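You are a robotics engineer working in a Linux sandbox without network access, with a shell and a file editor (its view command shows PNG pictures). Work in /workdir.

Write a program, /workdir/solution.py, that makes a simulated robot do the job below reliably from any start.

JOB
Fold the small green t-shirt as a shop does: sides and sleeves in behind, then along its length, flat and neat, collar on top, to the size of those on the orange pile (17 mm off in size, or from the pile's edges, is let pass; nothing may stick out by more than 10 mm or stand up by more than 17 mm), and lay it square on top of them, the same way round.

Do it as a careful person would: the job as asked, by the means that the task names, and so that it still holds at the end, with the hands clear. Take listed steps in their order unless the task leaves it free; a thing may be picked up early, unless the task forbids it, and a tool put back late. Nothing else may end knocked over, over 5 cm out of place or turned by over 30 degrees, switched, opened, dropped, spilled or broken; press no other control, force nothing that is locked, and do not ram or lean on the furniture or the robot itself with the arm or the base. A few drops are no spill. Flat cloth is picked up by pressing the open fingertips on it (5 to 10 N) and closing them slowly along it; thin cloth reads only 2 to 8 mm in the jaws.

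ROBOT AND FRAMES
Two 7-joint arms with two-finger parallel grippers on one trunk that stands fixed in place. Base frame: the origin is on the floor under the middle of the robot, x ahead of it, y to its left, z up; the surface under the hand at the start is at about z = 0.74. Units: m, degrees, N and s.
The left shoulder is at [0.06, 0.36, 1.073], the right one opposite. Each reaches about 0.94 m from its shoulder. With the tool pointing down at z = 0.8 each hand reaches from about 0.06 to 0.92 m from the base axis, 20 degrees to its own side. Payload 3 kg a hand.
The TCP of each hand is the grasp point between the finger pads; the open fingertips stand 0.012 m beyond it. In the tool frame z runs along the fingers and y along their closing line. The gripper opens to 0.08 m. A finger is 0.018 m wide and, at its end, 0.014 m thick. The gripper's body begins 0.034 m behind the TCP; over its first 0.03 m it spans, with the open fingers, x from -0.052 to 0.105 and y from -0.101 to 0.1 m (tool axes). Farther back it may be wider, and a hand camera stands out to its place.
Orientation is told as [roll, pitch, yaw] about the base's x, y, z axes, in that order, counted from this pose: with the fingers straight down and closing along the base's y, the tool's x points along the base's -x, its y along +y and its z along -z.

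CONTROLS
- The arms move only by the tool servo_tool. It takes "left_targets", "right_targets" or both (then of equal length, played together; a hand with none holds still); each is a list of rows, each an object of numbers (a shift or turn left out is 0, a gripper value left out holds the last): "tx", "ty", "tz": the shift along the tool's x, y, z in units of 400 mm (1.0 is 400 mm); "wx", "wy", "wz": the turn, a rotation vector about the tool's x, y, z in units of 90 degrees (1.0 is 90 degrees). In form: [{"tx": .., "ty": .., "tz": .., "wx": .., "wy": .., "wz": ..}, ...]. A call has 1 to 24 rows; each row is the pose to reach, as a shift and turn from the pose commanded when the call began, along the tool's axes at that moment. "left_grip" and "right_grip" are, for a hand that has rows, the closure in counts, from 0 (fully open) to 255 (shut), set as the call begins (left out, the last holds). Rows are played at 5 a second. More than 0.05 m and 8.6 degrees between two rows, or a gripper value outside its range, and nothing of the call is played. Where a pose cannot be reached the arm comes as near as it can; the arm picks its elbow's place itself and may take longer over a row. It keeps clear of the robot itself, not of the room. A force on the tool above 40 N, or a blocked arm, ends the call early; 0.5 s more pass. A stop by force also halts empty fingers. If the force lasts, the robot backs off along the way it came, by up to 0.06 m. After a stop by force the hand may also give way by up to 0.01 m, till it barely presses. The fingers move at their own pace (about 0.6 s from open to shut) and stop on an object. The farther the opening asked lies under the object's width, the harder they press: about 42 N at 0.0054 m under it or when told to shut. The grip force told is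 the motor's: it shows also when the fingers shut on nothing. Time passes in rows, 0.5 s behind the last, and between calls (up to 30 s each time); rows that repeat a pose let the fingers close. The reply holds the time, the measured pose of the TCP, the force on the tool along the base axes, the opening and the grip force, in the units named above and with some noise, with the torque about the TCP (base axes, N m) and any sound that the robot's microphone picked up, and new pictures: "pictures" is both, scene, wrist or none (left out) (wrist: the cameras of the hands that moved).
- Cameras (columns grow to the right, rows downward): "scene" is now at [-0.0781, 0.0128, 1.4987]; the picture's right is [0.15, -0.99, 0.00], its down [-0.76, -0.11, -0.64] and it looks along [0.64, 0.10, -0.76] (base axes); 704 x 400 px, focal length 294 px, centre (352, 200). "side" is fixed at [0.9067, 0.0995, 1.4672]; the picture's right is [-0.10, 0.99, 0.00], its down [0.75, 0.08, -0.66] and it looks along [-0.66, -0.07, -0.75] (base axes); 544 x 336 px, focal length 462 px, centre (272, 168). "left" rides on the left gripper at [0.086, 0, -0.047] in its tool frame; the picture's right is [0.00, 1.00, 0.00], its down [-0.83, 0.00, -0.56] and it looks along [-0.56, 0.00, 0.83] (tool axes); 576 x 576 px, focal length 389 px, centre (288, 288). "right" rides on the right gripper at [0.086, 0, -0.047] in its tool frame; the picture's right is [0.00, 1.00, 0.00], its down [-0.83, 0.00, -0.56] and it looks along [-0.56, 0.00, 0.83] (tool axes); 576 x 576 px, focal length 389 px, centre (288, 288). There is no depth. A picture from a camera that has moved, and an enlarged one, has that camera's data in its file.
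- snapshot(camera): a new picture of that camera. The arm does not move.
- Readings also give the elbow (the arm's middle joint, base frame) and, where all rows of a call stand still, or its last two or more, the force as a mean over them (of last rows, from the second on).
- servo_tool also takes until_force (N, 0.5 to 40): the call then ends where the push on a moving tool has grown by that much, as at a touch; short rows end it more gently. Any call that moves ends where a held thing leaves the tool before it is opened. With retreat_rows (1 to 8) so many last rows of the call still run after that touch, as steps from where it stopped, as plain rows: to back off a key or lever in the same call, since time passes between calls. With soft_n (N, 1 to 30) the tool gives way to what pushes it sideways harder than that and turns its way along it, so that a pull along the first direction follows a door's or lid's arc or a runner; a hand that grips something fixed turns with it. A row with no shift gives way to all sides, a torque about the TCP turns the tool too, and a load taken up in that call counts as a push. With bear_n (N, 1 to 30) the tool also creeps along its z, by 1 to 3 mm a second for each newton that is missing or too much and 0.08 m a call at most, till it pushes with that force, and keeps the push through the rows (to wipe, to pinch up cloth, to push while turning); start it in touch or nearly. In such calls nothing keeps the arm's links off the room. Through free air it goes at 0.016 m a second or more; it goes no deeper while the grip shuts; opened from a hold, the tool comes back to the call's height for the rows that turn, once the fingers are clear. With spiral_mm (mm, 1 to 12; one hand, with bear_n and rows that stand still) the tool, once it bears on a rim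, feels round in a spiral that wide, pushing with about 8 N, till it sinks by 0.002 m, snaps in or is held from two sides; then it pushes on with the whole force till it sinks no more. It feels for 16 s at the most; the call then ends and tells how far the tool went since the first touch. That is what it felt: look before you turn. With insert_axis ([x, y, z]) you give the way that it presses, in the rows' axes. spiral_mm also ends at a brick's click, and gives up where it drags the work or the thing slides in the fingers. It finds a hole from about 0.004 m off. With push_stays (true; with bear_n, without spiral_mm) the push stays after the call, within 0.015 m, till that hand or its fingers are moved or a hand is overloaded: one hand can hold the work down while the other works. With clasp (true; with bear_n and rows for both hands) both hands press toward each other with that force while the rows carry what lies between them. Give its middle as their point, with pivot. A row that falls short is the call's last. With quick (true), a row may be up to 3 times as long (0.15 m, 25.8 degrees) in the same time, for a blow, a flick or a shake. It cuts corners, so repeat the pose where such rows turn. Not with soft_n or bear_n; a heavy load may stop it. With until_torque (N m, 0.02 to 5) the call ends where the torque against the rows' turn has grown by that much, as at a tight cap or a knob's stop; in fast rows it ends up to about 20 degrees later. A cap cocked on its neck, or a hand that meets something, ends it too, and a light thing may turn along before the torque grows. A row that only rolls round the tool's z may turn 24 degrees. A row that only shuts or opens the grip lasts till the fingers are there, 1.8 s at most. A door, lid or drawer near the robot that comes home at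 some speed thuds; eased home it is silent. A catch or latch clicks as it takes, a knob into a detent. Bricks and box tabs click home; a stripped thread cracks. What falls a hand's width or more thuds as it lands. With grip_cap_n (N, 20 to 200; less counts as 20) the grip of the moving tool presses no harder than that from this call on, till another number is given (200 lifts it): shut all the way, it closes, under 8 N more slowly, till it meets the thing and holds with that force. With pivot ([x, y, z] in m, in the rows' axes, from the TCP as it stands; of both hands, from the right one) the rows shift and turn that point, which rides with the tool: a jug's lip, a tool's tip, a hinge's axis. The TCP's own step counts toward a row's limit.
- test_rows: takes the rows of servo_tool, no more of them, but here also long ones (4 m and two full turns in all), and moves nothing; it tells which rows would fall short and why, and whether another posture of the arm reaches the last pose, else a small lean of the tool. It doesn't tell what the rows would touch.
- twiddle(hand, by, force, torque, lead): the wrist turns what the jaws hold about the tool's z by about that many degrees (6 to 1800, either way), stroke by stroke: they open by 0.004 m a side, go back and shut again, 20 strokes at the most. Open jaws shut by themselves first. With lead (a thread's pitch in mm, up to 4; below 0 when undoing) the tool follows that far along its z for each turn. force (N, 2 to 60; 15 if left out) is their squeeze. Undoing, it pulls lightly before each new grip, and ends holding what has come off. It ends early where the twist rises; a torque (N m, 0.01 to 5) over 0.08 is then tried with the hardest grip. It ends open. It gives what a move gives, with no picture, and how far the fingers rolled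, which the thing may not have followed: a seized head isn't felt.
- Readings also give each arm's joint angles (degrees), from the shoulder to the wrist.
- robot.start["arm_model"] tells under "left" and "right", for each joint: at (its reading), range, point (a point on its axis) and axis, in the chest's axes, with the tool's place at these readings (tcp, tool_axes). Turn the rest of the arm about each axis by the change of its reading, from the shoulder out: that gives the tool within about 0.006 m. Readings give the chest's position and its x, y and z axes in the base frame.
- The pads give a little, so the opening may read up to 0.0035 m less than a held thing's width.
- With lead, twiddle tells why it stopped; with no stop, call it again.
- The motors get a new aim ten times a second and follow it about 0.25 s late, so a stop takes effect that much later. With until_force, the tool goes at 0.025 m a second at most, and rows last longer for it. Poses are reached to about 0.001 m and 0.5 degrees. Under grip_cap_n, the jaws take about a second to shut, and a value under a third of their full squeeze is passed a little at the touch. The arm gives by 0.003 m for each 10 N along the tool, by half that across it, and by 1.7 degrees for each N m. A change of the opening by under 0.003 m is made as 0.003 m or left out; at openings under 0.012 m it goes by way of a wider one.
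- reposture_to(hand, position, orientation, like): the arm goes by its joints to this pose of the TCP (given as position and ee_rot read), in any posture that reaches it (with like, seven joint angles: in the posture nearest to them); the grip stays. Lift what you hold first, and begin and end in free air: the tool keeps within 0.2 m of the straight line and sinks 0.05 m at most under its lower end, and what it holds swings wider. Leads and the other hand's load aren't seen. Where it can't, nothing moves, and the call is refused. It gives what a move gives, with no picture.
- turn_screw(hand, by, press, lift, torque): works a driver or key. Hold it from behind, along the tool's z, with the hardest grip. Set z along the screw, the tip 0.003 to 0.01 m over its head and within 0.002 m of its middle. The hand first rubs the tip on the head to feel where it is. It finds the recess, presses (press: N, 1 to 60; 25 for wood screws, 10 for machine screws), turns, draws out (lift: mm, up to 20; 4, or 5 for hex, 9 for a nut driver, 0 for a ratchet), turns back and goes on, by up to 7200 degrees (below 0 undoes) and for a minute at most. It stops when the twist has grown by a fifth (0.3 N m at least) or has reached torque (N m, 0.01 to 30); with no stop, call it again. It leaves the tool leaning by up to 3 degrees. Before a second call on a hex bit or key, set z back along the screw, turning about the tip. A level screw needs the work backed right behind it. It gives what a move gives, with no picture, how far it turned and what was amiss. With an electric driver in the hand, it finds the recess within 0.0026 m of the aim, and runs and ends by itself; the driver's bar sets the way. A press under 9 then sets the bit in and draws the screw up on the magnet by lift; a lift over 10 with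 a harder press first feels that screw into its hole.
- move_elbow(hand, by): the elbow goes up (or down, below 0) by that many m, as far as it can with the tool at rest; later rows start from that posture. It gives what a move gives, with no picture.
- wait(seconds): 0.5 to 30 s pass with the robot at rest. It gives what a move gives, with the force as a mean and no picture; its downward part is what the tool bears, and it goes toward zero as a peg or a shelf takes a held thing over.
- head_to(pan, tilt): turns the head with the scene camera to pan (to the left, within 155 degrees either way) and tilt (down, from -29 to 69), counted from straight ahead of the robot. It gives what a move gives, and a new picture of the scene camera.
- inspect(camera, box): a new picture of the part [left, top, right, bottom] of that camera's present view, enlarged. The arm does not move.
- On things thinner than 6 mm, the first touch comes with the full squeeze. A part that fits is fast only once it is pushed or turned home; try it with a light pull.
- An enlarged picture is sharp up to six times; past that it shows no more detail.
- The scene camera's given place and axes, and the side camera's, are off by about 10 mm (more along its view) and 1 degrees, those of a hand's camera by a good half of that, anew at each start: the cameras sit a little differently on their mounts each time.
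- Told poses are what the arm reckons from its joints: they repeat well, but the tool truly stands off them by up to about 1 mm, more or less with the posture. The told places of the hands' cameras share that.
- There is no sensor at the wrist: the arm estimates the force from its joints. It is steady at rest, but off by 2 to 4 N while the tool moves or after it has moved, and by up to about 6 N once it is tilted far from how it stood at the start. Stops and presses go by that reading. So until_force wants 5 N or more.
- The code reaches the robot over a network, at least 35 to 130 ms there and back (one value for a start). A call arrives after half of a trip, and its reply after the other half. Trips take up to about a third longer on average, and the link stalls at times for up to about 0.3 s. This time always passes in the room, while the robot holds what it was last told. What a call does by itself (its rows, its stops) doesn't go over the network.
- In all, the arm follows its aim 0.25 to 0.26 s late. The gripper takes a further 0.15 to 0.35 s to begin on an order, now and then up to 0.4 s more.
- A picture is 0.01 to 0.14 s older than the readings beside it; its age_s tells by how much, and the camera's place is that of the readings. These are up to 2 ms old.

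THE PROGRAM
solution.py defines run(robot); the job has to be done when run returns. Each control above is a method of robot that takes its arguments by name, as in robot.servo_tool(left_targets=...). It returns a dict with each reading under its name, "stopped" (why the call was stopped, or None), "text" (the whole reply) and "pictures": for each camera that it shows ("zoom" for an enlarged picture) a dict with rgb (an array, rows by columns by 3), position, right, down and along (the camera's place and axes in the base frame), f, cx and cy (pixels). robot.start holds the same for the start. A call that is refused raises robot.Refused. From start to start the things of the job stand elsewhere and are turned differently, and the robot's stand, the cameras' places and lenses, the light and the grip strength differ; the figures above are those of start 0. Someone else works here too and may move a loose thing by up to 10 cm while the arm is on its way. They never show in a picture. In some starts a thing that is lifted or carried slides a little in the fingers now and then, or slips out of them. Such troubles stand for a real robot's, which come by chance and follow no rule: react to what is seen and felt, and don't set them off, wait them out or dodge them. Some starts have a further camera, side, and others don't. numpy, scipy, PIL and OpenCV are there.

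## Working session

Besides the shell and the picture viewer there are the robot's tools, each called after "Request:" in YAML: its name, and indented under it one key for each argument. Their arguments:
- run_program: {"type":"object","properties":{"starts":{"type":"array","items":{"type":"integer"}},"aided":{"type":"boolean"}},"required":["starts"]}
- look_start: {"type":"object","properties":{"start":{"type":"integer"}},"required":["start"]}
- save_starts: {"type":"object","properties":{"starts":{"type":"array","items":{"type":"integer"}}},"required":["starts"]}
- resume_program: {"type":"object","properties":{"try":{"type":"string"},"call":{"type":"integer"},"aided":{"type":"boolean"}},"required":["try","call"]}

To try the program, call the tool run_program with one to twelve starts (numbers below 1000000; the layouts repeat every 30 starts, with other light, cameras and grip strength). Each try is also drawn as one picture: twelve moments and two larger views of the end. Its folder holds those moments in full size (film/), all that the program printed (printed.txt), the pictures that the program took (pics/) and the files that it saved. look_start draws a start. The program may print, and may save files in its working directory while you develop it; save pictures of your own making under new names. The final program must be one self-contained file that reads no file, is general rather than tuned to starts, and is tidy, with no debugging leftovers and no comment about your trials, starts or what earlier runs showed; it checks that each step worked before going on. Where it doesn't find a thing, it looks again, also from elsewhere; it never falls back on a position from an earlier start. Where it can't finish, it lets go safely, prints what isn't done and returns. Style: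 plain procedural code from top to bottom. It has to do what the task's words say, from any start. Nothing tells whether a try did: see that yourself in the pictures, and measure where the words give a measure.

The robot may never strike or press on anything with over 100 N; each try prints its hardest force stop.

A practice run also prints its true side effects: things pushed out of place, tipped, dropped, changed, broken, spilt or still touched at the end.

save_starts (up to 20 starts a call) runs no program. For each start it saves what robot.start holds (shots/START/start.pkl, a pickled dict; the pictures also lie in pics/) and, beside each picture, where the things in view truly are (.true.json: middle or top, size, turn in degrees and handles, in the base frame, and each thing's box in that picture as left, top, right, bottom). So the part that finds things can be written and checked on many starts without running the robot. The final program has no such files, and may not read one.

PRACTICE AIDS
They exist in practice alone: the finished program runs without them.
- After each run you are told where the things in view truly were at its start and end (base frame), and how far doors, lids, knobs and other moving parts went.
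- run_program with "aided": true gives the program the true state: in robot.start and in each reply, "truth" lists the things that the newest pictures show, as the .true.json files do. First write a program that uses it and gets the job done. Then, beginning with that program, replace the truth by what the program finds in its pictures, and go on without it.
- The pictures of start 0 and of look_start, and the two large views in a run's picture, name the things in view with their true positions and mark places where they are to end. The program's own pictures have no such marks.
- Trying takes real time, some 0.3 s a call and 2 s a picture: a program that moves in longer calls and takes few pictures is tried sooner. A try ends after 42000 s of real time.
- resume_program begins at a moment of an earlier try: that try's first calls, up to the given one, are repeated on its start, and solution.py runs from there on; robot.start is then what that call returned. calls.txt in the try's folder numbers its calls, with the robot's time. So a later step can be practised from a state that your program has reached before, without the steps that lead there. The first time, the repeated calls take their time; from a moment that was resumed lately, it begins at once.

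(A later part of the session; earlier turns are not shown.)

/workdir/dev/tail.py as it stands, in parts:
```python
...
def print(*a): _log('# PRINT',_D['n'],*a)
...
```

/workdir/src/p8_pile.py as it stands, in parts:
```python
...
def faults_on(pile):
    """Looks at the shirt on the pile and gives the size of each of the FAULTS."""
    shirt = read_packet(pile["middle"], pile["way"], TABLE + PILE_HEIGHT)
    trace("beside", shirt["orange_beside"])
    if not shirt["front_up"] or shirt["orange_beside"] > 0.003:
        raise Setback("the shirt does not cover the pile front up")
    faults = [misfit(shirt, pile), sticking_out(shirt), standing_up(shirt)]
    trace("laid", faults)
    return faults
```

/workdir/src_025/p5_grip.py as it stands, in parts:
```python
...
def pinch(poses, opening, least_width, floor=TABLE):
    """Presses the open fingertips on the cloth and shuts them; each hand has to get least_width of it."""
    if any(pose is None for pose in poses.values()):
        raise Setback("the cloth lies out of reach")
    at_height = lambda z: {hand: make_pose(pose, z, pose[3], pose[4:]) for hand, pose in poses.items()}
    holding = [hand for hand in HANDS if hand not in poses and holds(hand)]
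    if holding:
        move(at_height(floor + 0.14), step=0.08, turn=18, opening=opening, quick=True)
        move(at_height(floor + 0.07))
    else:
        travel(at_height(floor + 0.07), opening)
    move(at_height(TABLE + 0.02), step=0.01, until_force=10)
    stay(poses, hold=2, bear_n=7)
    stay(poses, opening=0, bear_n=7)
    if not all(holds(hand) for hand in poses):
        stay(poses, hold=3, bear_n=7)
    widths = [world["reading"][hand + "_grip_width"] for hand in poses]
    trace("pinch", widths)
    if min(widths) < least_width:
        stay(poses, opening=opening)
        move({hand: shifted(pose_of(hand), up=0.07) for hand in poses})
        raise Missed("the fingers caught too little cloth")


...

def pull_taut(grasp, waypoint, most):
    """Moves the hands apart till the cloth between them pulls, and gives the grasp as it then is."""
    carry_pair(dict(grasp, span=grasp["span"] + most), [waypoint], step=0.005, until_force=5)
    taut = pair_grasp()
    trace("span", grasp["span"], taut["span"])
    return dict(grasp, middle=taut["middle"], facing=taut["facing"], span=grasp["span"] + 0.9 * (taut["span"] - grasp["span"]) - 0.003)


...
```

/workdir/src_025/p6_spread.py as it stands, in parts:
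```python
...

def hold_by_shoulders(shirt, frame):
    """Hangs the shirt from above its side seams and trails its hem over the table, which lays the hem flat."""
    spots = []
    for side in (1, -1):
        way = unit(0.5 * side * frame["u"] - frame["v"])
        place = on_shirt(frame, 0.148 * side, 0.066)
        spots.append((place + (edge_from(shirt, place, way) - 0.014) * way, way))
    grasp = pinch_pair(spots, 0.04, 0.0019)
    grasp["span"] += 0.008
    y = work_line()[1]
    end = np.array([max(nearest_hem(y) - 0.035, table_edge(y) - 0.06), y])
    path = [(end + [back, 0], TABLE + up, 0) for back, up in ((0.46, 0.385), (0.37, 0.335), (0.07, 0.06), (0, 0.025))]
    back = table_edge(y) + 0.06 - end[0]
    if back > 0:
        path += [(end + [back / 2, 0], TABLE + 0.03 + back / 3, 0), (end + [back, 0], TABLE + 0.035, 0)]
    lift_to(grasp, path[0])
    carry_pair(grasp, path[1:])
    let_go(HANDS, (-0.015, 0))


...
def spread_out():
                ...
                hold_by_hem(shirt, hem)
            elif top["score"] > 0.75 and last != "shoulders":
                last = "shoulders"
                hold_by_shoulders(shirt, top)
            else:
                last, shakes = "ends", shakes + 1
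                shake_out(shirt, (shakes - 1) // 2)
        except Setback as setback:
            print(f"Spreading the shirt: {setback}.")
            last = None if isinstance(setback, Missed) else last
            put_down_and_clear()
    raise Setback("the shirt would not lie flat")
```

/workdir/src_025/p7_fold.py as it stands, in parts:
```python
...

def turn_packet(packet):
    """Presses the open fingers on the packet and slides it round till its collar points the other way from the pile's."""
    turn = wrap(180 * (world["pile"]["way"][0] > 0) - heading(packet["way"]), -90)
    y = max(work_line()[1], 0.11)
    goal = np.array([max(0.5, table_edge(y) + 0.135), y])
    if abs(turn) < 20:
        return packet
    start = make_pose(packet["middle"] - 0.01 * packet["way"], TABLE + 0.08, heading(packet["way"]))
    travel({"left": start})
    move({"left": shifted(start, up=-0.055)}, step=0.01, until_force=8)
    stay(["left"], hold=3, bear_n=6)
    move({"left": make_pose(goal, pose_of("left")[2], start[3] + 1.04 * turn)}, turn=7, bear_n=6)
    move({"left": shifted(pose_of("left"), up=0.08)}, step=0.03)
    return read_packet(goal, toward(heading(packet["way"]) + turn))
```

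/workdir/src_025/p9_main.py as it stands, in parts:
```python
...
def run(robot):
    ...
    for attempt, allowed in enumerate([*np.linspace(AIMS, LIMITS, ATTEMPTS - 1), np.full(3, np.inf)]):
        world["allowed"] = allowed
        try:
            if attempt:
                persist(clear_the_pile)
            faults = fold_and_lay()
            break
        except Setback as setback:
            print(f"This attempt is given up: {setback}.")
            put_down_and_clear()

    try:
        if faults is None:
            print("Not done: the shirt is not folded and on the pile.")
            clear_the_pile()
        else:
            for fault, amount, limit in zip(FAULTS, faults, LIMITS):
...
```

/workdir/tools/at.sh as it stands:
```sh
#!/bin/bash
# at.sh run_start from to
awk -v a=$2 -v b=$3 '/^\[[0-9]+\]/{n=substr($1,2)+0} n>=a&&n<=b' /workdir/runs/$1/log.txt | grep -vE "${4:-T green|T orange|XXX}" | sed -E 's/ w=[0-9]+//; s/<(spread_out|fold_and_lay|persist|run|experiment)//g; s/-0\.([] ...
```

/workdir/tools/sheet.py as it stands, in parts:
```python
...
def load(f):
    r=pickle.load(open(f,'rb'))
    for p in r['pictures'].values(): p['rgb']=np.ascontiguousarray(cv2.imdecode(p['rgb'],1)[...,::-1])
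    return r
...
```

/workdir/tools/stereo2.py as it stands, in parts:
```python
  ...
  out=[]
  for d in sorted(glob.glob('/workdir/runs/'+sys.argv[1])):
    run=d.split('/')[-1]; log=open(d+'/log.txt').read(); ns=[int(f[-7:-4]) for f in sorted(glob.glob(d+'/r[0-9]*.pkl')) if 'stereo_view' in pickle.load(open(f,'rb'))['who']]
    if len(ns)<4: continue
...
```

```bash
cd /workdir; cat > tools/att.py <<'EOF'
# att.py pat: one line per attempt
import sys,glob,re
mm=lambda s:re.sub(r'-?0\.\d*',lambda m:str(round(float(m.group())*1000)),s)
short={'None':'-','ends':'e','shoulders':'s','hem':'h','brush':'b','side':'t'}
for d in sorted(sum([glob.glob('/workdir/runs/'+q) for q in sys.argv[1].split(',')],[])):
    out=d[-3:]+':'; top=''
    for l in open(d+'/log.txt'):
        if 'T green' in l: top=l.split('top ')[1].split()[0]
        if 'STOP' in l and 'pinch' not in l and 'pull_taut' not in l and 'turn_packet' not in l and 'until' not in l and 'grown' not in l: out+=' {STOP %s %s}'%(l.split()[0],l.split()[3][:40])
        if not l.startswith('#'): continue
        w=l.split()
        if w[1]=='PRINT': out+=' <%s %s>'%(w[2],' '.join(w[3:]).replace('Spreading the shirt:','S:').replace('This attempt is given up:','GIVEUP').replace('the shirt ','').replace('the fingers caught too little cloth','miss'))
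        elif w[1]=='EXC': out+=' EXC'
        elif len(w)<3: pass
        elif w[2]=='attempt': out+='\n   A%s@%s '%(w[3],w[1])
        elif w[2]=='look': out+=short.get(w[3],w[3])+('F' if w[7]=='True' else '')
        elif w[2]=='strip': out+=' strip'+mm(w[3])
        elif w[2]=='packet': out+=' p'+mm(w[5])
        elif w[2]=='ends': out+=' ends'+mm(w[3])
        elif w[2]=='laid': out+=' LAID@%s'%w[1]+mm(w[3])+(' z%d'%round(float(top)*1000-782) if top else '')
        elif w[2]=='patted': out+=' PAT'
        elif w[2]=='push': out+=' >'
    print(out)
EOF
python tools/att.py '025_*'
```

```text
152:
   A1@32 -esFhb strip[178,176,166,159,150] <123 GIVEUP a hand fell short of its place.> <124 While putting down: a hand fell short of its place.>
   A2@133 -eehhbbbb strip[179,175,176,163,147] p[213,182] p[212,183] > p[213,183] p[228,186] ends[[4,3],[1,0]] LAID@319[7,0,10] z41 PAT p[233,186] ends[[3,8],[1,0]] LAID@337[11,0,12] z34 <337 GIVEUP stands up by 12 mm.> >
   A3@366 -F <379 S: a move was stopped: stopped in row 10 (right hand): the force on the tool passed its limit at 40 N (the readings are from after the stop) (hand on the other arm); the commanded pose is now the measured one.> <379 While putting down: the hands would meet.>eeeFesFhb strip[172,174,175,168,146] p[216,178] p[214,180] > p[216,180] p[229,192] ends[[3,5],[4,3]] LAID@575[8,0,8] z38 > > > > >
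155:
   A1@32 -eseshbb strip[174,172,171,171,159] <169 GIVEUP a move was stopped: stopped in row 1 (right hand): the force on the tool passed its limit at 40 N (the readings are from after the stop); the commanded pose is now the measured one.>
   A2@178 -eesFhhb strip[172,174,173,165,154] p[214,182] p[215,183] > p[215,183] p[223,182] ends[[4,-1],[-1,2]] LAID@351[4,0,14] z39 PAT p[226,183] ends[[3,1],[-2,4]] LAID@369[4,0,8] z32 >
158:
   A1@34 -eshbb strip[179,176,174,162,144] p[222,181] p[215,184] > p[216,183] p[226,203] ends[[-1,2],[16,2]] LAID@182[18,0,11] z37 PAT p[230,204] ends[[-1,8],[17,3]] LAID@200[20,6,6] z30 <200 GIVEUP is off the pile's size or edges by 20 mm.> >
   A2@231 -FeFeFesFhFthbbb strip[165,166,167,162,147] <408 GIVEUP a move was stopped: stopped in row 1 (left hand): the force on the tool passed its limit at 44 N (the readings are from after the stop); the commanded pose is now the measured one.>
   A3@417 -eeeshhbbbhbhbhbbhbh <655 GIVEUP would not lie flat.>
   A4@664  <664 GIVEUP dev limit.>
   A5@673  <673 GIVEUP dev limit.>
   A6@682  <682 GIVEUP dev limit.>
   A7@691  <691 GIVEUP dev limit.> <696 Not done: is not folded and on the pile.>
159:
   A1@32 -eseFeFshFthbbbhbbbb strip[167,166,168,160,141] p[212,172] p[210,174] > p[209,173] p[212,178] ends[[4,-11],[-8,6]] LAID@318[11,0,14] z47 PAT p[216,180] ends[[2,-5],[-6,3]] LAID@336[6,0,11] z40 <336 GIVEUP stands up by 11 mm.> >
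   A2@364 -Fe <400 S: miss.>-ehFthhhhhbbhbbbbhb <614 GIVEUP would not lie flat.> >
   A3@631 -bhbhbhbhbhbhbhbhbhb <835 GIVEUP would not lie flat.>
   A4@844  <844 GIVEUP dev limit.>
   A5@853  <853 GIVEUP dev limit.>
   A6@862  <862 GIVEUP dev limit.>
   A7@871  <871 GIVEUP dev limit.> <876 Not done: is not folded and on the pile.>
160:
   A1@32 -ehb strip[173,170,165,157,146] <110 GIVEUP a move was stopped: stopped in row 1 (left hand): the force on the tool passed its limit at 55 N (the readings are from after the stop); the commanded pose is now the measured one.>
   A2@119 -eeeshhhbb strip[177,175,172,167,144] <279 GIVEUP a move was stopped: stopped in row 4 (left hand): the arm was blocked (forearm on the other arm); the commanded pose is now the measured one.>
   A3@288 -e <315 S: miss.> <315 While putting down: the hands would meet.>-eFehFthbb strip[175,179,180,166,151] p[222,187] p[222,191] > p[222,191] p[235,198] ends[[9,7],[7,5]] LAID@498[16,0,10] z37 PAT p[237,195] ends[[9,7],[8,5]] LAID@516[16,0,9] z31 >
161:
   A1@32 -eshbb strip[168,168,164,155,148] p[229,175] <138 GIVEUP is folded off the pile's size by 18 mm.>
   A2@147 - <157 S: the hands would meet.> <158 While putting down: a hand fell short of its place.>eeFehFtbbhbbb strip[178,170,171,167,145] p[218,178] p[219,177] p[219,178] p[226,184] ends[[4,2],[6,-5]] LAID@358[6,1,12] z41 PAT p[230,181] ends[[2,8],[7,-4]] LAID@376[10,1,14] z37 <376 GIVEUP stands up by 13 mm.>
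   A3@396 -FeFshFthbhbbb strip[165,167,170,166,149] p[216,177] p[216,177] p[216,177] p[216,177] ends[[6,-11],[-1,-5]] LAID@592[11,1,9] z38
162:
   A1@32 -esFhb strip[176,175,171,160,148] p[215,184] p[215,183] p[215,183] p[230,185] ends[[0,9],[-2,7]] LAID@162[9,0,6] z37 PAT p[232,184] ends[[-2,14],[-1,6]] LAID@180[14,0,7] z35 <180 GIVEUP is off the pile's size or edges by 14 mm.>
   A2@200 -FeFeFesFhbb strip[177,176,172,171,166] p[227,178] <355 GIVEUP is folded off the pile's size by 14 mm.>
   A3@366 - <376 S: the hands would meet.> <377 While putting down: a hand fell short of its place.> <379 The left elbow stays as it is: it found no way there; nothing moved>eFeFeFeFesFhbb strip[174,174,171,165,150] <562 GIVEUP a hand fell short of its place.> <563 While putting down: a hand fell short of its place.>
   A4@572  <572 GIVEUP dev limit.>
   A5@581  <581 GIVEUP dev limit.>
   A6@590  <590 GIVEUP dev limit.>
   A7@599  <599 GIVEUP dev limit.> <604 Not done: is not folded and on the pile.>
164:
   A1@34 -eshbhhbbbb strip[180,176,172,160,149] p[212,182] p[212,182] > > <210 GIVEUP the pile would not slide into both hands' reach.> >
   A2@229 -eFhFhF <285 S: a move was stopped: stopped in row 14 (left hand): the arm was blocked (arm near the other arm); the commanded pose is now the measured one.>tF <297 S: a move was stopped: stopped in row 14 (left hand): the arm was blocked (arm near the other arm); the commanded pose is now the measured one.>tF <309 S: a move was stopped: stopped in row 11 (left hand): the arm was blocked (arm near the other arm); the commanded pose is now the measured one.>tF <321 S: a move was stopped: stopped in row 12 (left hand): the arm was blocked (arm near the other arm); the commanded pose is now the measured one.>tF <333 S: a move was stopped: stopped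 in row 13 (left hand): the arm was blocked (arm near the other arm); the commanded pose is now the measured one.>tF <350 S: a move was stopped: stopped in row 19 (left hand): the arm was blocked (arm near the other arm); the commanded pose is now the measured one.>tF <362 S: a move was stopped: stopped in row 12 (left hand): the arm was blocked (arm near the other arm); the commanded pose is now the measured one.>tF <379 S: a move was stopped: stopped in row 19 (left hand): the arm was blocked (arm near the other arm); the commanded pose is now the measured one.>tF <396 S: a hand fell short of its place.>tF <408 S: a move was stopped: stopped in row 14 (left hand): the arm was blocked (arm near the other arm); the commanded pose is now the measured one.>tF <420 S: a move was stopped: stopped in row 13 (left hand): the arm was blocked (arm near the other arm); the commanded pose is now the measured one.>tF <437 S: a move was stopped: stopped in row 19 (left hand): the arm was blocked (arm near the other arm); the commanded pose is now the measured one.>tF <449 S: a move was stopped: stopped in row 11 (left hand): the arm was blocked (arm near the other arm); the commanded pose is now the measured one.>tF <466 S: a move was stopped: stopped in row 19 (left hand): the arm was blocked (arm near the other arm); the commanded pose is now the measured one.>tF <483 S: a hand fell short of its place.>tF <495 S: a move was stopped: stopped in row 14 (left hand): the arm was blocked (arm near the other arm); the commanded pose is now the measured one.>tF <507 S: a move was stopped: stopped in row 13 (left hand): the arm was blocked (arm near the other arm); the commanded pose is now the measured one.> <512 GIVEUP would not lie flat.>
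   A3@521 -F <528 S: a move was stopped: stopped in row 13 (left hand): the arm was blocked (arm near the other arm); the commanded pose is now the measured one.>tF <540 S: a move was stopped: stopped in row 14 (left hand): the arm was blocked (arm near the other arm); the commanded pose is now the measured one.>tF <557 S: a move was stopped: stopped in row 19 (left hand): the arm was blocked (arm near the other arm); the commanded pose is now the measured one.>tF <574 S: a move was stopped: stopped in row 19 (left hand): the arm was blocked (arm near the other arm); the commanded pose is now the measured one.>tF <586 S: a move was stopped: stopped in row 12 (left hand): the arm was blocked (arm near the other arm); the commanded pose is now the measured one.>tF <603 S: a move was stopped: stopped in row 19 (left hand): the arm was blocked (arm near the other arm); the commanded pose is now the measured one.>tF <620 S: a move was stopped: stopped in row 19 (left hand): the arm was blocked (arm near the other arm); the commanded pose is now the measured one.>tF <637 S: a move was stopped: stopped in row 19 (left hand): the arm was blocked (arm near the other arm); the commanded pose is now the measured one.>tF <649 S: a move was stopped: stopped in row 11 (left hand): the arm was blocked (arm near the other arm); the commanded pose is now the measured one.>tF <666 S: a move was stopped: stopped in row 19 (left hand): the arm was blocked (arm near the other arm); the commanded pose is now the measured one.>tF <683 S: a hand fell short of its place.>tF <700 S: a move was stopped: stopped in row 19 (left hand): the arm was blocked (arm near the other arm); the commanded pose is now the measured one.>tF <717 S: a move was stopped: stopped in row 19 (left hand): the arm was blocked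 (arm near the other arm); the commanded pose is now the measured one.>tF <729 S: a move was stopped: stopped in row 11 (left hand): the arm was blocked (arm near the other arm); the commanded pose is now the measured one.>tF <746 S: a hand fell short of its place.>tF <758 S: a move was stopped: stopped in row 13 (left hand): the arm was blocked (arm near the other arm); the commanded pose is now the measured one.>tF <775 S: a move was stopped: stopped in row 19 (left hand): the arm was blocked (arm near the other arm); the commanded pose is now the measured one.>tF <792 S: a move was stopped: stopped in row 19 (left hand): the arm was blocked (arm near the other arm); the commanded pose is now the measured one.>tF <809 S: a move was stopped: stopped in row 19 (left hand): the arm was blocked (arm near the other arm); the commanded pose is now the measured one.>tF <826 S: a hand fell short of its place.> <831 GIVEUP would not lie flat.>
   A4@840  <840 GIVEUP dev limit.>
   A5@849  <849 GIVEUP dev limit.> >
   A6@866  <866 GIVEUP dev limit.>
   A7@875  <875 GIVEUP dev limit.> <880 Not done: is not folded and on the pile.>
165:
   A1@34 -eh strip[182,178,173,163,147] p[219,185] p[218,188] p[219,189] p[236,204] ends[[3,14],[8,16]] LAID@140[24,10,22] z34 PAT p[237,202] ends[[2,16],[8,14]] LAID@158[22,8,30] z29 <158 GIVEUP is off the pile's size or edges by 22 mm.>
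   A2@178 -F <187 S: miss.>-F <202 S: the hands would meet.> <203 While putting down: a hand fell short of its place.>eeFeFshFthbbbb strip[170,171,177,170,147] p[218,185] p[215,184] p[217,184] p[218,206] ends[[3,-4],[11,11]] LAID@423[22,12,10] z36 <423 GIVEUP is off the pile's size or edges by 22 mm.>
   A3@443 -FeFeFesFhb strip[180,176,176,164,150] p[220,180] p[221,181] p[221,181] p[234,192] ends[[-2,14],[3,6]] LAID@615[14,0,22] z38 <615 Not done well: stands up by 21 mm.>
168:
   A1@32 -ehb strip[173,174,171,160,145] p[210,177] p[211,178] > p[212,179] p[225,183] ends[[0,6],[-3,6]] LAID@156[6,2,16] z35 PAT p[228,184] ends[[-2,9],[-3,5]] LAID@174[9,3,20] z31 <174 GIVEUP stands up by 19 mm.> >
   A2@202 -FeFeFeFshFthbbbbhhbbhbbb <453 GIVEUP would not lie flat.>
   A3@462 -hbbbbhbbhbbhbhbhbhh <669 GIVEUP would not lie flat.>
   A4@678  <678 GIVEUP dev limit.>
   A5@687  <687 GIVEUP dev limit.>
   A6@696  <696 GIVEUP dev limit.>
   A7@705  <705 GIVEUP dev limit.> <710 Not done: is not folded and on the pile.>
170:
   A1@32 -eshb strip[178,177,173,164,151] <125 Trying again: miss.> strip[178,177,173,164,151] p[218,182] p[218,182] > p[219,183] p[219,195] ends[[6,-10],[5,4]] LAID@177[10,0,16] z44 PAT p[219,192] ends[[5,-10],[1,5]] LAID@195[10,0,6] z36 >
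171:
   A1@32 -esFhbb strip[176,175,174,167,153] <132 Trying again: miss.> strip[176,175,174,167,153] p[218,180] p[220,181] > p[220,181] p[220,192] ends[[5,-5],[6,1]] LAID@186[7,2,13] z41 PAT p[225,191] ends[[2,2],[4,1]] LAID@204[5,3,12] z36 <204 GIVEUP stands up by 12 mm.> >
   A2@232 -FeFshFtbbhbhbhbhbhhhbh <490 GIVEUP would not lie flat.>
   A3@499 -hhhsFhb strip[174,177,179,174,162] p[216,186] p[215,186] > p[216,186] p[231,186] ends[[-1,5],[9,0]] LAID@649[9,1,9] z37 >
```

```bash
cd /workdir && for a in "155 165 169" "160 106 110" "158 404 408" "160 275 279" "152 118 124" "162 558 563"; do set -- $a; echo "== $1"; tools/at.sh 025_start$1 $2 $3 | cut -c1-250; done
```

```text
== 155
[165] t=297.3 photograph<look_down<search<find_shirt<read_strip 
# 165 strip [0.1738,0.1715,0.171,0.171,0.1586] 0.4434 [-1.,-0.0066]
[166] t=301.0 travel<pinch<pinch_pair<fold_length l:[0.3889,0.1177,0.8102][8,-16,-91] F[0,0,1] w0.0519 r:[0.3749,-0.009,0.8088][-8,-16,92] F[1,0,1] w0.0519 
    q [26,15,20,149,92,0,-138] [28,20,20,151,13,-7,-57]
[167] t=303.6 pinch<pinch_pair<fold_length l:[0.3885,0.1177,0.7595][8,-16,-91] F[-1,-1,0] w0.0519 r:[0.3769,-0.0084,0.7612][-8,-16,92] F[1,1,0] w0.0519 
    q [35,25,9,140,121,3,-168] [30,30,18,148,12,-13,-58]
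[168] t=304.7 stay<pinch<pinch_pair<fold_length l:[0.3896,0.1153,0.7544][8,-16,-91] F[0,-1,3] w0.0523 r:[0.3774,-0.0067,0.755][-8,-16,92] F[1,0,1] w0.0519 
    q [36,26,8,139,122,3,-169] [31,31,17,147,12,-14,-58]
[169] t=306.3 stay<pinch<pinch_pair<fold_length l:[0.3798,0.1153,0.7563][8,-16,-91] F[0,-1,6] w0.0121 r:[0.3736,-0.0056,0.7573][-8,-16,92] F[1,-2,3] w0.0051 STOP stopped in row 1 (right hand): the force on the tool passed its limit at 40 N (the readi
    TXT stops so far: 1, the hardest at 40 N
    TXT stopped in row 1 (right hand): the force on the tool passed its limit at 40 N (the readings are from after the stop); the commanded pose is now the measured one
    q [38,25,6,140,125,4,-170] [31,30,17,148,12,-14,-58]
# PRINT 169 This attempt is given up: a move was stopped: stopped in row 1 (right hand): the force on the tool passed its limit at 40 N (the readings are from after the stop); the commanded pose is now the measured one.
== 160
[106] t=177.7 photograph<look_down<search<find_shirt<read_strip 
# 106 strip [0.1734,0.1695,0.1646,0.1566,0.1464] 0.4362 [-0.9984,0.0564]
[107] t=181.3 travel<pinch<pinch_pair<fold_length l:[0.4387,0.1195,0.8092][8,-16,-95] F[1,2,0] w0.0525 r:[0.4295,0.0035,0.8121][-8,-16,88] F[-2,0,0] w0.0519 
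    q [55,17,-15,145,82,12,-132] [27,23,15,143,-3,-2,-44]
[108] t=183.9 pinch<pinch_pair<fold_length l:[0.4391,0.1204,0.7606][8,-16,-94] F[1,-1,0] w0.0525 r:[0.4292,0.004,0.7598][-8,-16,88] F[0,0,2] w0.0519 
    q [52,27,-12,139,97,13,-146] [31,32,11,140,-4,-8,-44]
[109] t=185.1 stay<pinch<pinch_pair<fold_length l:[0.4398,0.1185,0.7543][8,-16,-94] F[0,0,1] w0.0525 r:[0.4301,0.0045,0.7564][-8,-16,88] F[0,2,2] w0.0519 
    q [52,28,-12,138,98,13,-147] [31,33,11,140,-4,-9,-44]
[110] t=186.5 stay<pinch<pinch_pair<fold_length l:[0.4299,0.1184,0.7567][7,-16,-94] F[2,-1,3] w0.006 r:[0.4302,0.0044,0.7573][-8,-16,88] F[0,2,3] w0.0042 STOP stopped in row 1 (left hand): the force on the tool passed its limit at 55 N (the readings 
    TXT stops so far: 1, the hardest at 55 N
    TXT stopped in row 1 (left hand): the force on the tool passed its limit at 55 N (the readings are from after the stop); the commanded pose is now the measured one
    q [52,27,-11,140,98,13,-147] [32,33,10,140,-4,-9,-44]
# PRINT 110 This attempt is given up: a move was stopped: stopped in row 1 (left hand): the force on the tool passed its limit at 55 N (the readings are from after the stop); the commanded pose is now the measured one.
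== 158
[404] t=842.1 photograph<look_down<search<find_shirt<read_strip 
# 404 strip [0.1647,0.1657,0.1667,0.1624,0.1474] 0.4369 [-0.9922,0.1247]
[405] t=846.1 travel<pinch<pinch_pair<fold_length l:[0.44,0.1518,0.8098][8,-16,-98] F[-2,-2,-2] w0.0518 r:[0.4293,0.0317,0.8083][-8,-16,84] F[-2,0,2] w0.0526 
    q [12,16,23,149,66,6,-129] [23,27,16,136,-43,2,-4]
[406] t=849.0 pinch<pinch_pair<fold_length l:[0.4413,0.152,0.7601][8,-16,-98] F[-2,-2,-1] w0.0518 r:[0.4308,0.0321,0.7603][-8,-16,84] F[0,0,1] w0.0526 
    q [1,30,34,141,86,-4,-155] [34,34,4,132,-46,-5,0]
[407] t=850.2 stay<pinch<pinch_pair<fold_length l:[0.441,0.1504,0.7547][8,-16,-98] F[-3,-1,0] w0.0526 r:[0.4315,0.0337,0.7568][-8,-16,84] F[-1,0,2] w0.0526 
    q [0,31,34,140,90,-6,-159] [35,35,3,132,-46,-6,0]
[408] t=852.3 stay<pinch<pinch_pair<fold_length l:[0.4284,0.1516,0.7548][7,-16,-97] F[-14,-1,2] w0.0259 r:[0.4328,0.0337,0.7575][-8,-16,84] F[-1,0,4] w0.0065 STOP stopped in row 1 (left hand): the force on the tool passed its limit at 44 N (the readi
    TXT stops so far: 1, the hardest at 44 N
    TXT stopped in row 1 (left hand): the force on the tool passed its limit at 44 N (the readings are from after the stop); the commanded pose is now the measured one
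    q [0,31,35,140,93,-6,-161] [35,35,3,132,-46,-6,0]
# PRINT 408 This attempt is given up: a move was stopped: stopped in row 1 (left hand): the force on the tool passed its limit at 44 N (the readings are from after the stop); the commanded pose is now the measured one.
== 160
[275] t=549.0 travel<pinch<pinch_pair<fold_length l:[0.4472,0.112,0.8109][8,-16,-90] F[1,-1,0] w0.0519 r:[0.4435,0.0011,0.8117][-9,-16,93] F[-2,2,2] w0.0516 
    TXT stops so far: 1, the hardest at 55 N
    q [0,20,35,151,35,-4,-92] [28,24,16,140,20,0,-69]
[276] t=550.2 pinch<pinch_pair<fold_length l:[0.4479,0.113,0.7993][8,-16,-90] F[1,0,0] w0.0519 r:[0.4443,-0.0004,0.7998][-8,-16,93] F[-1,1,0] w0.0516 STOP stopped in row 3 (left hand): the arm was blocked (arm near the other arm); the commanded pose 
    TXT stops so far: 2, the hardest at 55 N
    TXT stopped in row 3 (left hand): the arm was blocked (arm near the other arm); the commanded pose is now the measured one
    q [0,23,35,150,34,-6,-92] [27,26,17,140,19,-2,-69]
[277] t=551.4 stay<pinch<pinch_pair<fold_length l:[0.4496,0.1121,0.7936][8,-16,-90] F[1,2,-1] w0.0519 r:[0.4447,0.0016,0.7929][-8,-16,93] F[-1,1,1] w0.0516 
    TXT the left forearm leant on something, up to 6 N
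    TXT stops so far: 2, the hardest at 55 N
    q [1,24,34,150,34,-7,-92] [28,27,17,139,19,-2,-69]
[278] t=553.1 stay<pinch<pinch_pair<fold_length l:[0.4508,0.1134,0.7914][9,-16,-90] F[0,1,-1] w0.0 r:[0.4454,0.0016,0.7905][-8,-16,93] F[0,0,1] w0.0 
    TXT the left forearm leant on something, up to 20 N
    TXT stops so far: 2, the hardest at 55 N
    q [1,25,34,149,34,-8,-92] [28,28,16,139,19,-2,-69]
[279] t=554.8 stay<pinch<pinch_pair<fold_length l:[0.4524,0.1141,0.7824][9,-16,-89] F[1,1,-1] w0.0 r:[0.4466,0,0.7817][-8,-15,92] F[0,1,1] w0.0 STOP stopped in row 4 (left hand): the arm was blocked (forearm on the other arm); the commanded pose is 
    TXT the left forearm leant on something, up to 40 N
    TXT hardest press of base, trunk or arm so far: 40 N
    TXT stops so far: 3, the hardest at 55 N
    TXT stopped in row 4 (left hand): the arm was blocked (forearm on the other arm); the commanded pose is now the measured one
    q [2,27,33,149,33,-9,-92] [28,29,16,138,19,-3,-69]
# PRINT 279 This attempt is given up: a move was stopped: stopped in row 4 (left hand): the arm was blocked (forearm on the other arm); the commanded pose is now the measured one.
== 152
[118] t=211.2 photograph<look_down<search<find_shirt<read_strip 
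# 118 strip [0.1782,0.1759,0.1661,0.1591,0.1496] 0.4332 [-0.993,0.118]
[119] t=214.9 travel<pinch<pinch_pair<fold_length l:[0.3978,0.1453,0.8091][8,-16,-98] F[-4,0,0] w0.052 r:[0.3837,0.029,0.8115][-8,-16,84] F[2,0,1] w0.0526 
    q [159,-19,-137,162,-10,-8,-67] [38,22,7,145,-18,-4,-20]
[120] t=217.5 pinch<pinch_pair<fold_length l:[0.397,0.1462,0.7602][8,-16,-98] F[-1,1,0] w0.052 r:[0.3856,0.0283,0.7605][-8,-16,84] F[0,0,0] w0.0526 
    q [164,-35,-130,154,50,-18,-122] [46,31,0,142,-17,-11,-20]
[121] t=218.7 stay<pinch<pinch_pair<fold_length l:[0.3971,0.1462,0.7595][8,-16,-98] F[-2,1,7] w0.0519 r:[0.3855,0.0284,0.7591][-8,-16,84] F[-2,-3,7] w0.0527 
    q [165,-34,-130,154,51,-18,-122] [44,31,1,142,-17,-11,-21]
[122] t=221.0 stay<pinch<pinch_pair<fold_length l:[0.398,0.1444,0.7566][8,-15,-98] F[-4,2,6] w0.004 r:[0.387,0.0301,0.7566][-9,-16,85] F[1,-2,9] w0.0035 
    q [165,-36,-130,153,53,-19,-124] [47,32,-1,141,-16,-12,-21]
# 122 pinch [0.004,0.0035]
[123] t=223.2 carry<carry_pair<fold_length l:[0.4197,0.1416,0.8274][1,-16,-98] F[-2,0,0] w0.004 r:[0.4264,0.025,0.8576][1,-16,82] F[2,0,-1] w0.0034 
    TXT left hand out of reach, approached as far as the arm can: row 5 (row 5: joint 6, 7 at its end (1 is at the shoulder); short by 0.037 m and 1.0 degrees)
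    q [152,-45,-115,127,130,-33,-209] [0,22,42,139,-14,14,-31]
# PRINT 123 This attempt is given up: a hand fell short of its place.
[124] t=224.0 put_down_and_clear<<module> l:[0.4235,0.1397,0.8293][2,-16,-98] F[-2,-2,1] w0.004 r:[0.4591,0.0178,0.8652][1,-12,82] F[-1,2,1] w0.0034 
    TXT left hand out of reach, approached as far as the arm can: row 1 (row 1: joint 6, 7 at its end (1 is at the shoulder); short by 0.034 m and 4.0 degrees)
    q [153,-44,-115,127,130,-33,-208] [1,23,39,133,-15,22,-32]
# PRINT 124 While putting the shirt down: a hand fell short of its place.
== 162
[558] t=1152.6 travel<pinch<pinch_pair<fold_length l:[0.3907,0.1265,0.8111][8,-16,-87] F[0,0,0] w0.0526 r:[0.4008,0.0076,0.8091][-8,-16,94] F[0,-1,1] w0.0521 
    q [18,15,27,149,95,-2,-138] [30,22,19,145,22,-3,-69]
[559] t=1155.3 pinch<pinch_pair<fold_length l:[0.3901,0.1274,0.7598][8,-16,-87] F[-1,0,1] w0.0526 r:[0.3986,0.0076,0.7607][-8,-16,95] F[-1,0,2] w0.0521 
    q [35,25,8,140,126,3,-170] [29,31,20,142,20,-10,-70]
[560] t=1156.5 stay<pinch<pinch_pair<fold_length l:[0.3901,0.1276,0.7591][8,-16,-87] F[0,0,8] w0.0523 r:[0.3989,0.0074,0.7597][-8,-16,95] F[-4,-1,5] w0.0523 
    q [34,25,8,140,125,3,-169] [29,32,20,142,20,-9,-70]
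[561] t=1162.1 stay<pinch<pinch_pair<fold_length l:[0.3911,0.1266,0.7566][8,-16,-87] F[-1,0,7] w0.0072 r:[0.3997,0.0085,0.7576][-8,-16,95] F[-1,-3,6] w0.0036 
    q [35,25,7,140,126,3,-170] [30,32,19,142,20,-10,-70]
# 561 pinch [0.0072,0.0036]
[562] t=1164.3 carry<carry_pair<fold_length l:[0.4398,0.1294,0.8635][1,-16,-87] F[0,0,0] w0.0072 r:[0.4673,0.013,0.8755][0,-16,94] F[-1,-1,0] w0.0034 
    TXT left hand out of reach, approached as far as the arm can: row 6 (row 6: joint 6, 7 at its end (1 is at the shoulder); short by 0.023 m and 0.0 degrees)
    q [-23,37,60,122,144,-33,-209] [18,18,23,133,17,22,-69]
# PRINT 562 This attempt is given up: a hand fell short of its place.
[563] t=1165.9 put_down_and_clear<<module> l:[0.4426,0.1288,0.8637][1,-16,-86] F[1,-1,1] w0.0072 r:[0.5058,0.0165,0.8796][0,-11,94] F[-1,-1,-2] w0.0034 
    TXT left hand out of reach, approached as far as the arm can: row 1 (row 1: joint 6, 7 at its end (1 is at the shoulder); short by 0.036 m and 5.0 degrees)
    q [-23,37,60,121,144,-33,-208] [-3,27,42,124,-16,30,-46]
# PRINT 563 While putting the shirt down: a hand fell short of its place.
```

```bash
cd /workdir; for s in 155 158 160 152 162 161 159 165 168 170 171; do echo $s edge $(grep -m2 survey runs/025_start$s/log.txt | tail -1 | sed -E 's/.*,([0-9.]+),([-0-9.]+)\].*/\1/'); done | paste -s; ls tools; python - <<'EOF'
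import pickle,numpy as np
s=pickle.load(open('shots/0/start.pkl','rb'))
for h in('left','right'):
    print(h,s['arm_model'][h] if h=='left' else [j['range'] for j in s['arm_model'][h]['joints']] if isinstance(s['arm_model'][h],dict) and 'joints' in s['arm_model'][h] else '')
EOF
```

```text
155 edge 0.3692	158 edge 0.4202	160 edge 0.418	152 edge 0.2685	162 edge 0.2688	161 edge 0.4169	159 edge 0.4193	165 edge 0.3686	168 edge 0.319	170 edge 0.3692	171 edge 0.3186
at.sh
att.py
brief.py
cal1.py
ed.py
flats.py
g.py
ik.py
laid.py
layseq.py
lenfold.py
lg.py
looks.py
mc.py
mont.py
off.py
peek.py
res.py
seq.py
sheet.py
stereo.py
stereo2.py
tops.py
left {'at': [3.82, -15.98, 6.09, 141.97, 2.07, 53.95, 8.48], 'range': [[-164.0, 164.0], [-99.0, 99.0], [-164.0, 164.0], [6.0, 174.0], [-164.0, 164.0], [-33.0, 179.0], [-209.0, 119.0]], 'point': [[0.06, 0.36, 0.0], [0.06, 0.36, 0.0], [-0.0268, 0.3658, 0.3038], [0.0513, 0.3518, 0.3264], [0.4059, 0.2961, 0.167], [0.4059, 0.2961, 0.167], [0.4929, 0.2832, 0.06]], 'axis': [[0.0, 0.0, -1.0], [0.0666, 0.9978, 0.0], [0.2748, -0.0183, -0.9613], [0.1679, 0.9854, 0.0292], [-0.7997, 0.1188, 0.5886], [0.147, 0.9891, 0.0001], [0.0001, -0.0001, 1.0]], 'slides': [False, False, False, False, False, False, False], 'tcp': [0.4929, 0.2832, -0.04], 'tool_axes': [[-1.0, -0.0005, 0.0001], [-0.0005, 1.0, 0.0001], [-0.0001, 0.0001, -1.0]]}
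right 
```

```bash
cd /workdir && python - <<'EOF'
import glob,re
for d in sorted(glob.glob('runs/02[45]_*')):
    L=open(d+'/log.txt').read().split('\n')
    for i,l in enumerate(L):
        if 'travel<pinch<pinch_pair<fold_length' in l:
            qs=[x.strip()[2:] for x in L[i:i+40] if x.startswith('    q')]
            ca=[k for k in range(i,min(i+50,len(L))) if 'carry<carry_pair<fold_length' in L[k]]
            qc=[x.strip()[2:] for x in L[ca[0]:ca[0]+4] if x.startswith('    q')][0] if ca else ''
            p=re.findall(r'[lr]:\[([^\]]*)\]',l); print(d[-3:],[','.join('%.2f'%float(v) for v in x.split(',')[:2]) for x in p],qs[1],'->',qc.split(' ')[0])
EOF
```

```text
120 ['0.41,0.14', '0.41,0.03'] [24,25,16,141,111,2,-167] [37,32,8,140,-8,-9,-35] -> [18,49,0.,91,26,39,-100]
121 ['0.39,0.13', '0.39,0.00'] [32,25,10,141,120,3,-169] [32,30,15,145,8,-12,-54] -> [17,48,1,93,24,36,-89]
123 ['0.42,0.11', '0.40,-0.00'] [18,28,24,137,108,-3,-163] [32,31,11,144,-4,-11,-43] -> [18,56,0.,78,22,44,-88]
124 ['0.42,0.22', '0.42,0.07'] [36,22,-16,158,-19,-7,-48] [30,36,13,127,-43,5,-9] -> [-23,54,36,98,-28,38,-64]
126 ['0.43,0.14', '0.41,0.01'] [3,28,32,152,40,-12,-102] [31,32,6,136,-49,-2,-3] -> [7,55,12,82,7,41,-80]
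127 ['0.39,0.14', '0.39,0.01'] [33,24,8,142,119,4,-167] [34,31,14,143,7,-10,-53] -> [16,49,0.,91,25,37,-88]
131 ['0.43,0.21', '0.43,0.08'] [-21,36,51,149,71,-21,-139] [34,37,11,128,-24,-1,-26] -> [4,45,7,101,20,34,-94]
136 ['0.40,0.12', '0.40,-0.01'] [-14,41,55,148,65,-24,-131] [32,30,13,146,4,-13,-49] -> [18,52,2,84,20,41,-92]
139 ['0.46,0.11', '0.46,-0.01'] [44,28,-5,136,88,10,-139] [25,33,15,138,5,-6,-57] -> [29,61,-17,70,40,51,-96]
143 ['0.44,0.24', '0.44,0.12'] [16,22,8,146,96,9,-166] [34,41,12,119,-38,4,-6] -> [11,46,-2,97,29,40,-112]
146 ['0.44,0.24', '0.45,0.13'] [18,22,5,145,99,9,-164] [38,41,11,119,-19,4,-28] -> [13,40,-4,107,34,35,-108]
152 ['0.40,0.15', '0.38,0.03'] [164,-35,-130,154,50,-18,-122] [46,31,0.,142,-17,-11,-20] -> [152,-45,-115,127,130,-33,-209]
152 ['0.40,0.12', '0.40,0.00'] [30,25,12,140,115,2,-165] [32,31,16,144,15,-12,-59] -> [20,52,-2,85,26,41,-95]
152 ['0.40,0.13', '0.38,0.02'] [22,25,18,143,104,3,-166] [50,31,-5,143,-21,-12,-12] -> [21,55,-0.,79,22,45,-98]
155 ['0.39,0.12', '0.37,-0.01'] [35,25,9,140,121,3,-168] [30,30,18,148,12,-13,-58] -> 
155 ['0.41,0.13', '0.41,0.01'] [-12,34,48,150,54,-15,-124] [39,31,5,142,-10,-10,-31] -> [13,60,7,70,13,48,-90]
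158 ['0.44,0.11', '0.44,-0.01'] [51,27,-9,138,96,11,-144] [27,32,12,140,-10,-8,-42] -> [28,68,-19,57,41,57,-103]
158 ['0.44,0.15', '0.43,0.03'] [1,30,34,141,86,-4,-155] [34,34,4,132,-46,-5,0.] -> 
159 ['0.45,0.12', '0.45,0.01'] [12,30,28,138,84,-4,-144] [30,33,10,138,-12,-7,-37] -> [18,64,-1,64,22,51,-93]
160 ['0.44,0.12', '0.43,0.00'] [52,27,-12,139,97,13,-146] [31,32,11,140,-4,-8,-44] -> 
160 ['0.45,0.11', '0.44,0.00'] [0.,23,35,150,34,-6,-92] [27,26,17,140,19,-2,-69] -> 
160 ['0.46,0.12', '0.45,-0.00'] [1,31,33,144,46,-6,-115] [30,33,7,137,-24,-7,-24] -> [14,65,6,62,14,49,-90]
161 ['0.43,0.19', '0.44,0.07'] [164,-29,-146,156,7,-12,-86] [36,37,8,129,-19,-3,-26] -> [155,-68,-131,82,-40,48,-69]
161 ['0.45,0.19', '0.45,0.07'] [25,25,6,141,99,7,-157] [28,39,14,125,-33,1,-21] -> [15,49,-4,91,30,41,-100]
161 ['0.42,0.21', '0.42,0.09'] [-19,34,49,150,71,-18,-140] [41,36,9,130,-6,-3,-38] -> [2,48,10,94,15,37,-89]
162 ['0.40,0.17', '0.40,0.05'] [7,25,27,157,32,-12,-99] [45,32,1,138,-20,-8,-17] -> [-2,59,24,79,-7,44,-87]
162 ['0.40,0.16', '0.39,0.03'] [12,24,21,158,26,-12,-88] [42,31,1,139,-30,-5,-14] -> [-2,56,22,84,-8,41,-78]
162 ['0.39,0.13', '0.40,0.01'] [35,25,8,140,126,3,-170] [29,31,20,142,20,-10,-70] -> [-23,37,60,122,144,-33,-209]
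164 ['0.53,0.09', '0.52,-0.02'] [13,34,19,133,38,2,-104] [22,36,15,130,13,-1,-67] -> [14,64,6,65,15,45,-86]
165 ['0.42,0.20', '0.41,0.08'] [56,24,-22,146,101,14,-154] [40,36,6,130,-22,-3,-21] -> [33,54,-27,86,51,50,-110]
165 ['0.39,0.19', '0.39,0.07'] [-6,22,24,151,-80,19,4] [44,34,4,134,-17,-6,-23] -> [-27,66,50,86,-42,46,-63]
165 ['0.42,0.21', '0.41,0.09'] [-5,26,32,156,44,-12,-116] [41,36,5,127,-39,-2,-0.] -> [-3,56,19,81,0.,44,-89]
168 ['0.41,0.17', '0.41,0.06'] [20,26,18,141,115,-3,-170] [39,34,10,136,0.,-6,-44] -> [10,51,4,88,21,39,-93]
170 ['0.40,0.13', '0.39,0.01'] [163,-20,-133,160,13,-8,-84] [39,23,5,146,-17,-7,-23] -> 
170 ['0.40,0.13', '0.39,0.01'] [22,25,18,141,107,2,-166] [42,30,3,144,-8,-12,-30] -> [19,57,1,77,22,46,-94]
171 ['0.40,0.13', '0.39,0.01'] [164,-19,-133,160,15,-7,-84] [37,23,8,147,-10,-6,-30] -> 
171 ['0.40,0.13', '0.39,0.01'] [22,26,18,140,110,1,-168] [39,30,7,144,-4,-12,-36] -> [18,57,1,76,21,46,-91]
171 ['0.39,0.11', '0.39,-0.03'] [15,27,26,155,26,-15,-79] [37,28,5,147,-10,-9,-40] -> [1,55,22,85,-5,38,-72]
```

```bash
cd /workdir && cat tools/ik.py | head -60
```

```text
import pickle,numpy as np
from scipy.spatial.transform import Rotation as Rot
AM=pickle.load(open('/workdir/shots/0/start.pkl','rb'))['arm_model']
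def rod(a,t):
    K=np.array([[0,-a[2],a[1]],[a[2],0,-a[0]],[-a[1],a[0],0]]);return np.eye(3)+np.sin(t)*K+(1-np.cos(t))*K@K
def fk(h,q):
    m=AM[h];R=np.eye(3);t=np.array([0,0,1.073]);P=[];A=[]
    for i in range(7):
        p=np.array(m['point'][i]);a=np.array(m['axis'][i]);a=a/np.linalg.norm(a)
        P.append(R@p+t);A.append(R@a)
        Q=rod(a,np.radians(q[i]-m['at'][i]));t=t+R@(p-Q@p);R=R@Q
    return R@np.array(m['tcp'])+t,R@np.array(m['tool_axes']).T,np.array(P),np.array(A)
def ik(h,p,R,q,it=12,pull=0.03):
    m=AM[h];lo,hi=np.array(m['range']).T;q=np.array(q,float)
    for _ in range(it):
        x,Q,P,A=fk(h,q)
        e=np.r_[p-x,0.3*Rot.from_matrix(R@Q.T).as_rotvec()]
        J=np.r_[np.cross(A,x-P).T,0.3*A.T]
        Ji=J.T@np.linalg.inv(J@J.T+1e-4*np.eye(6))
        n=np.zeros(7);n[2]=-pull*np.radians(q[2]);n[4]=-pull*np.radians(q[4])
        dq=Ji@e+(np.eye(7)-Ji@J)@n
        q=np.clip(q+np.degrees(dq*min(1,0.3/(np.abs(dq).max()+1e-9))),np.maximum(lo,[-999,-999,-999,30,-999,-999,-999]),hi)
    x,Q,P,A=fk(h,q)
    return q,np.linalg.norm(p-x),np.degrees(Rot.from_matrix(R@Q.T).magnitude())
```

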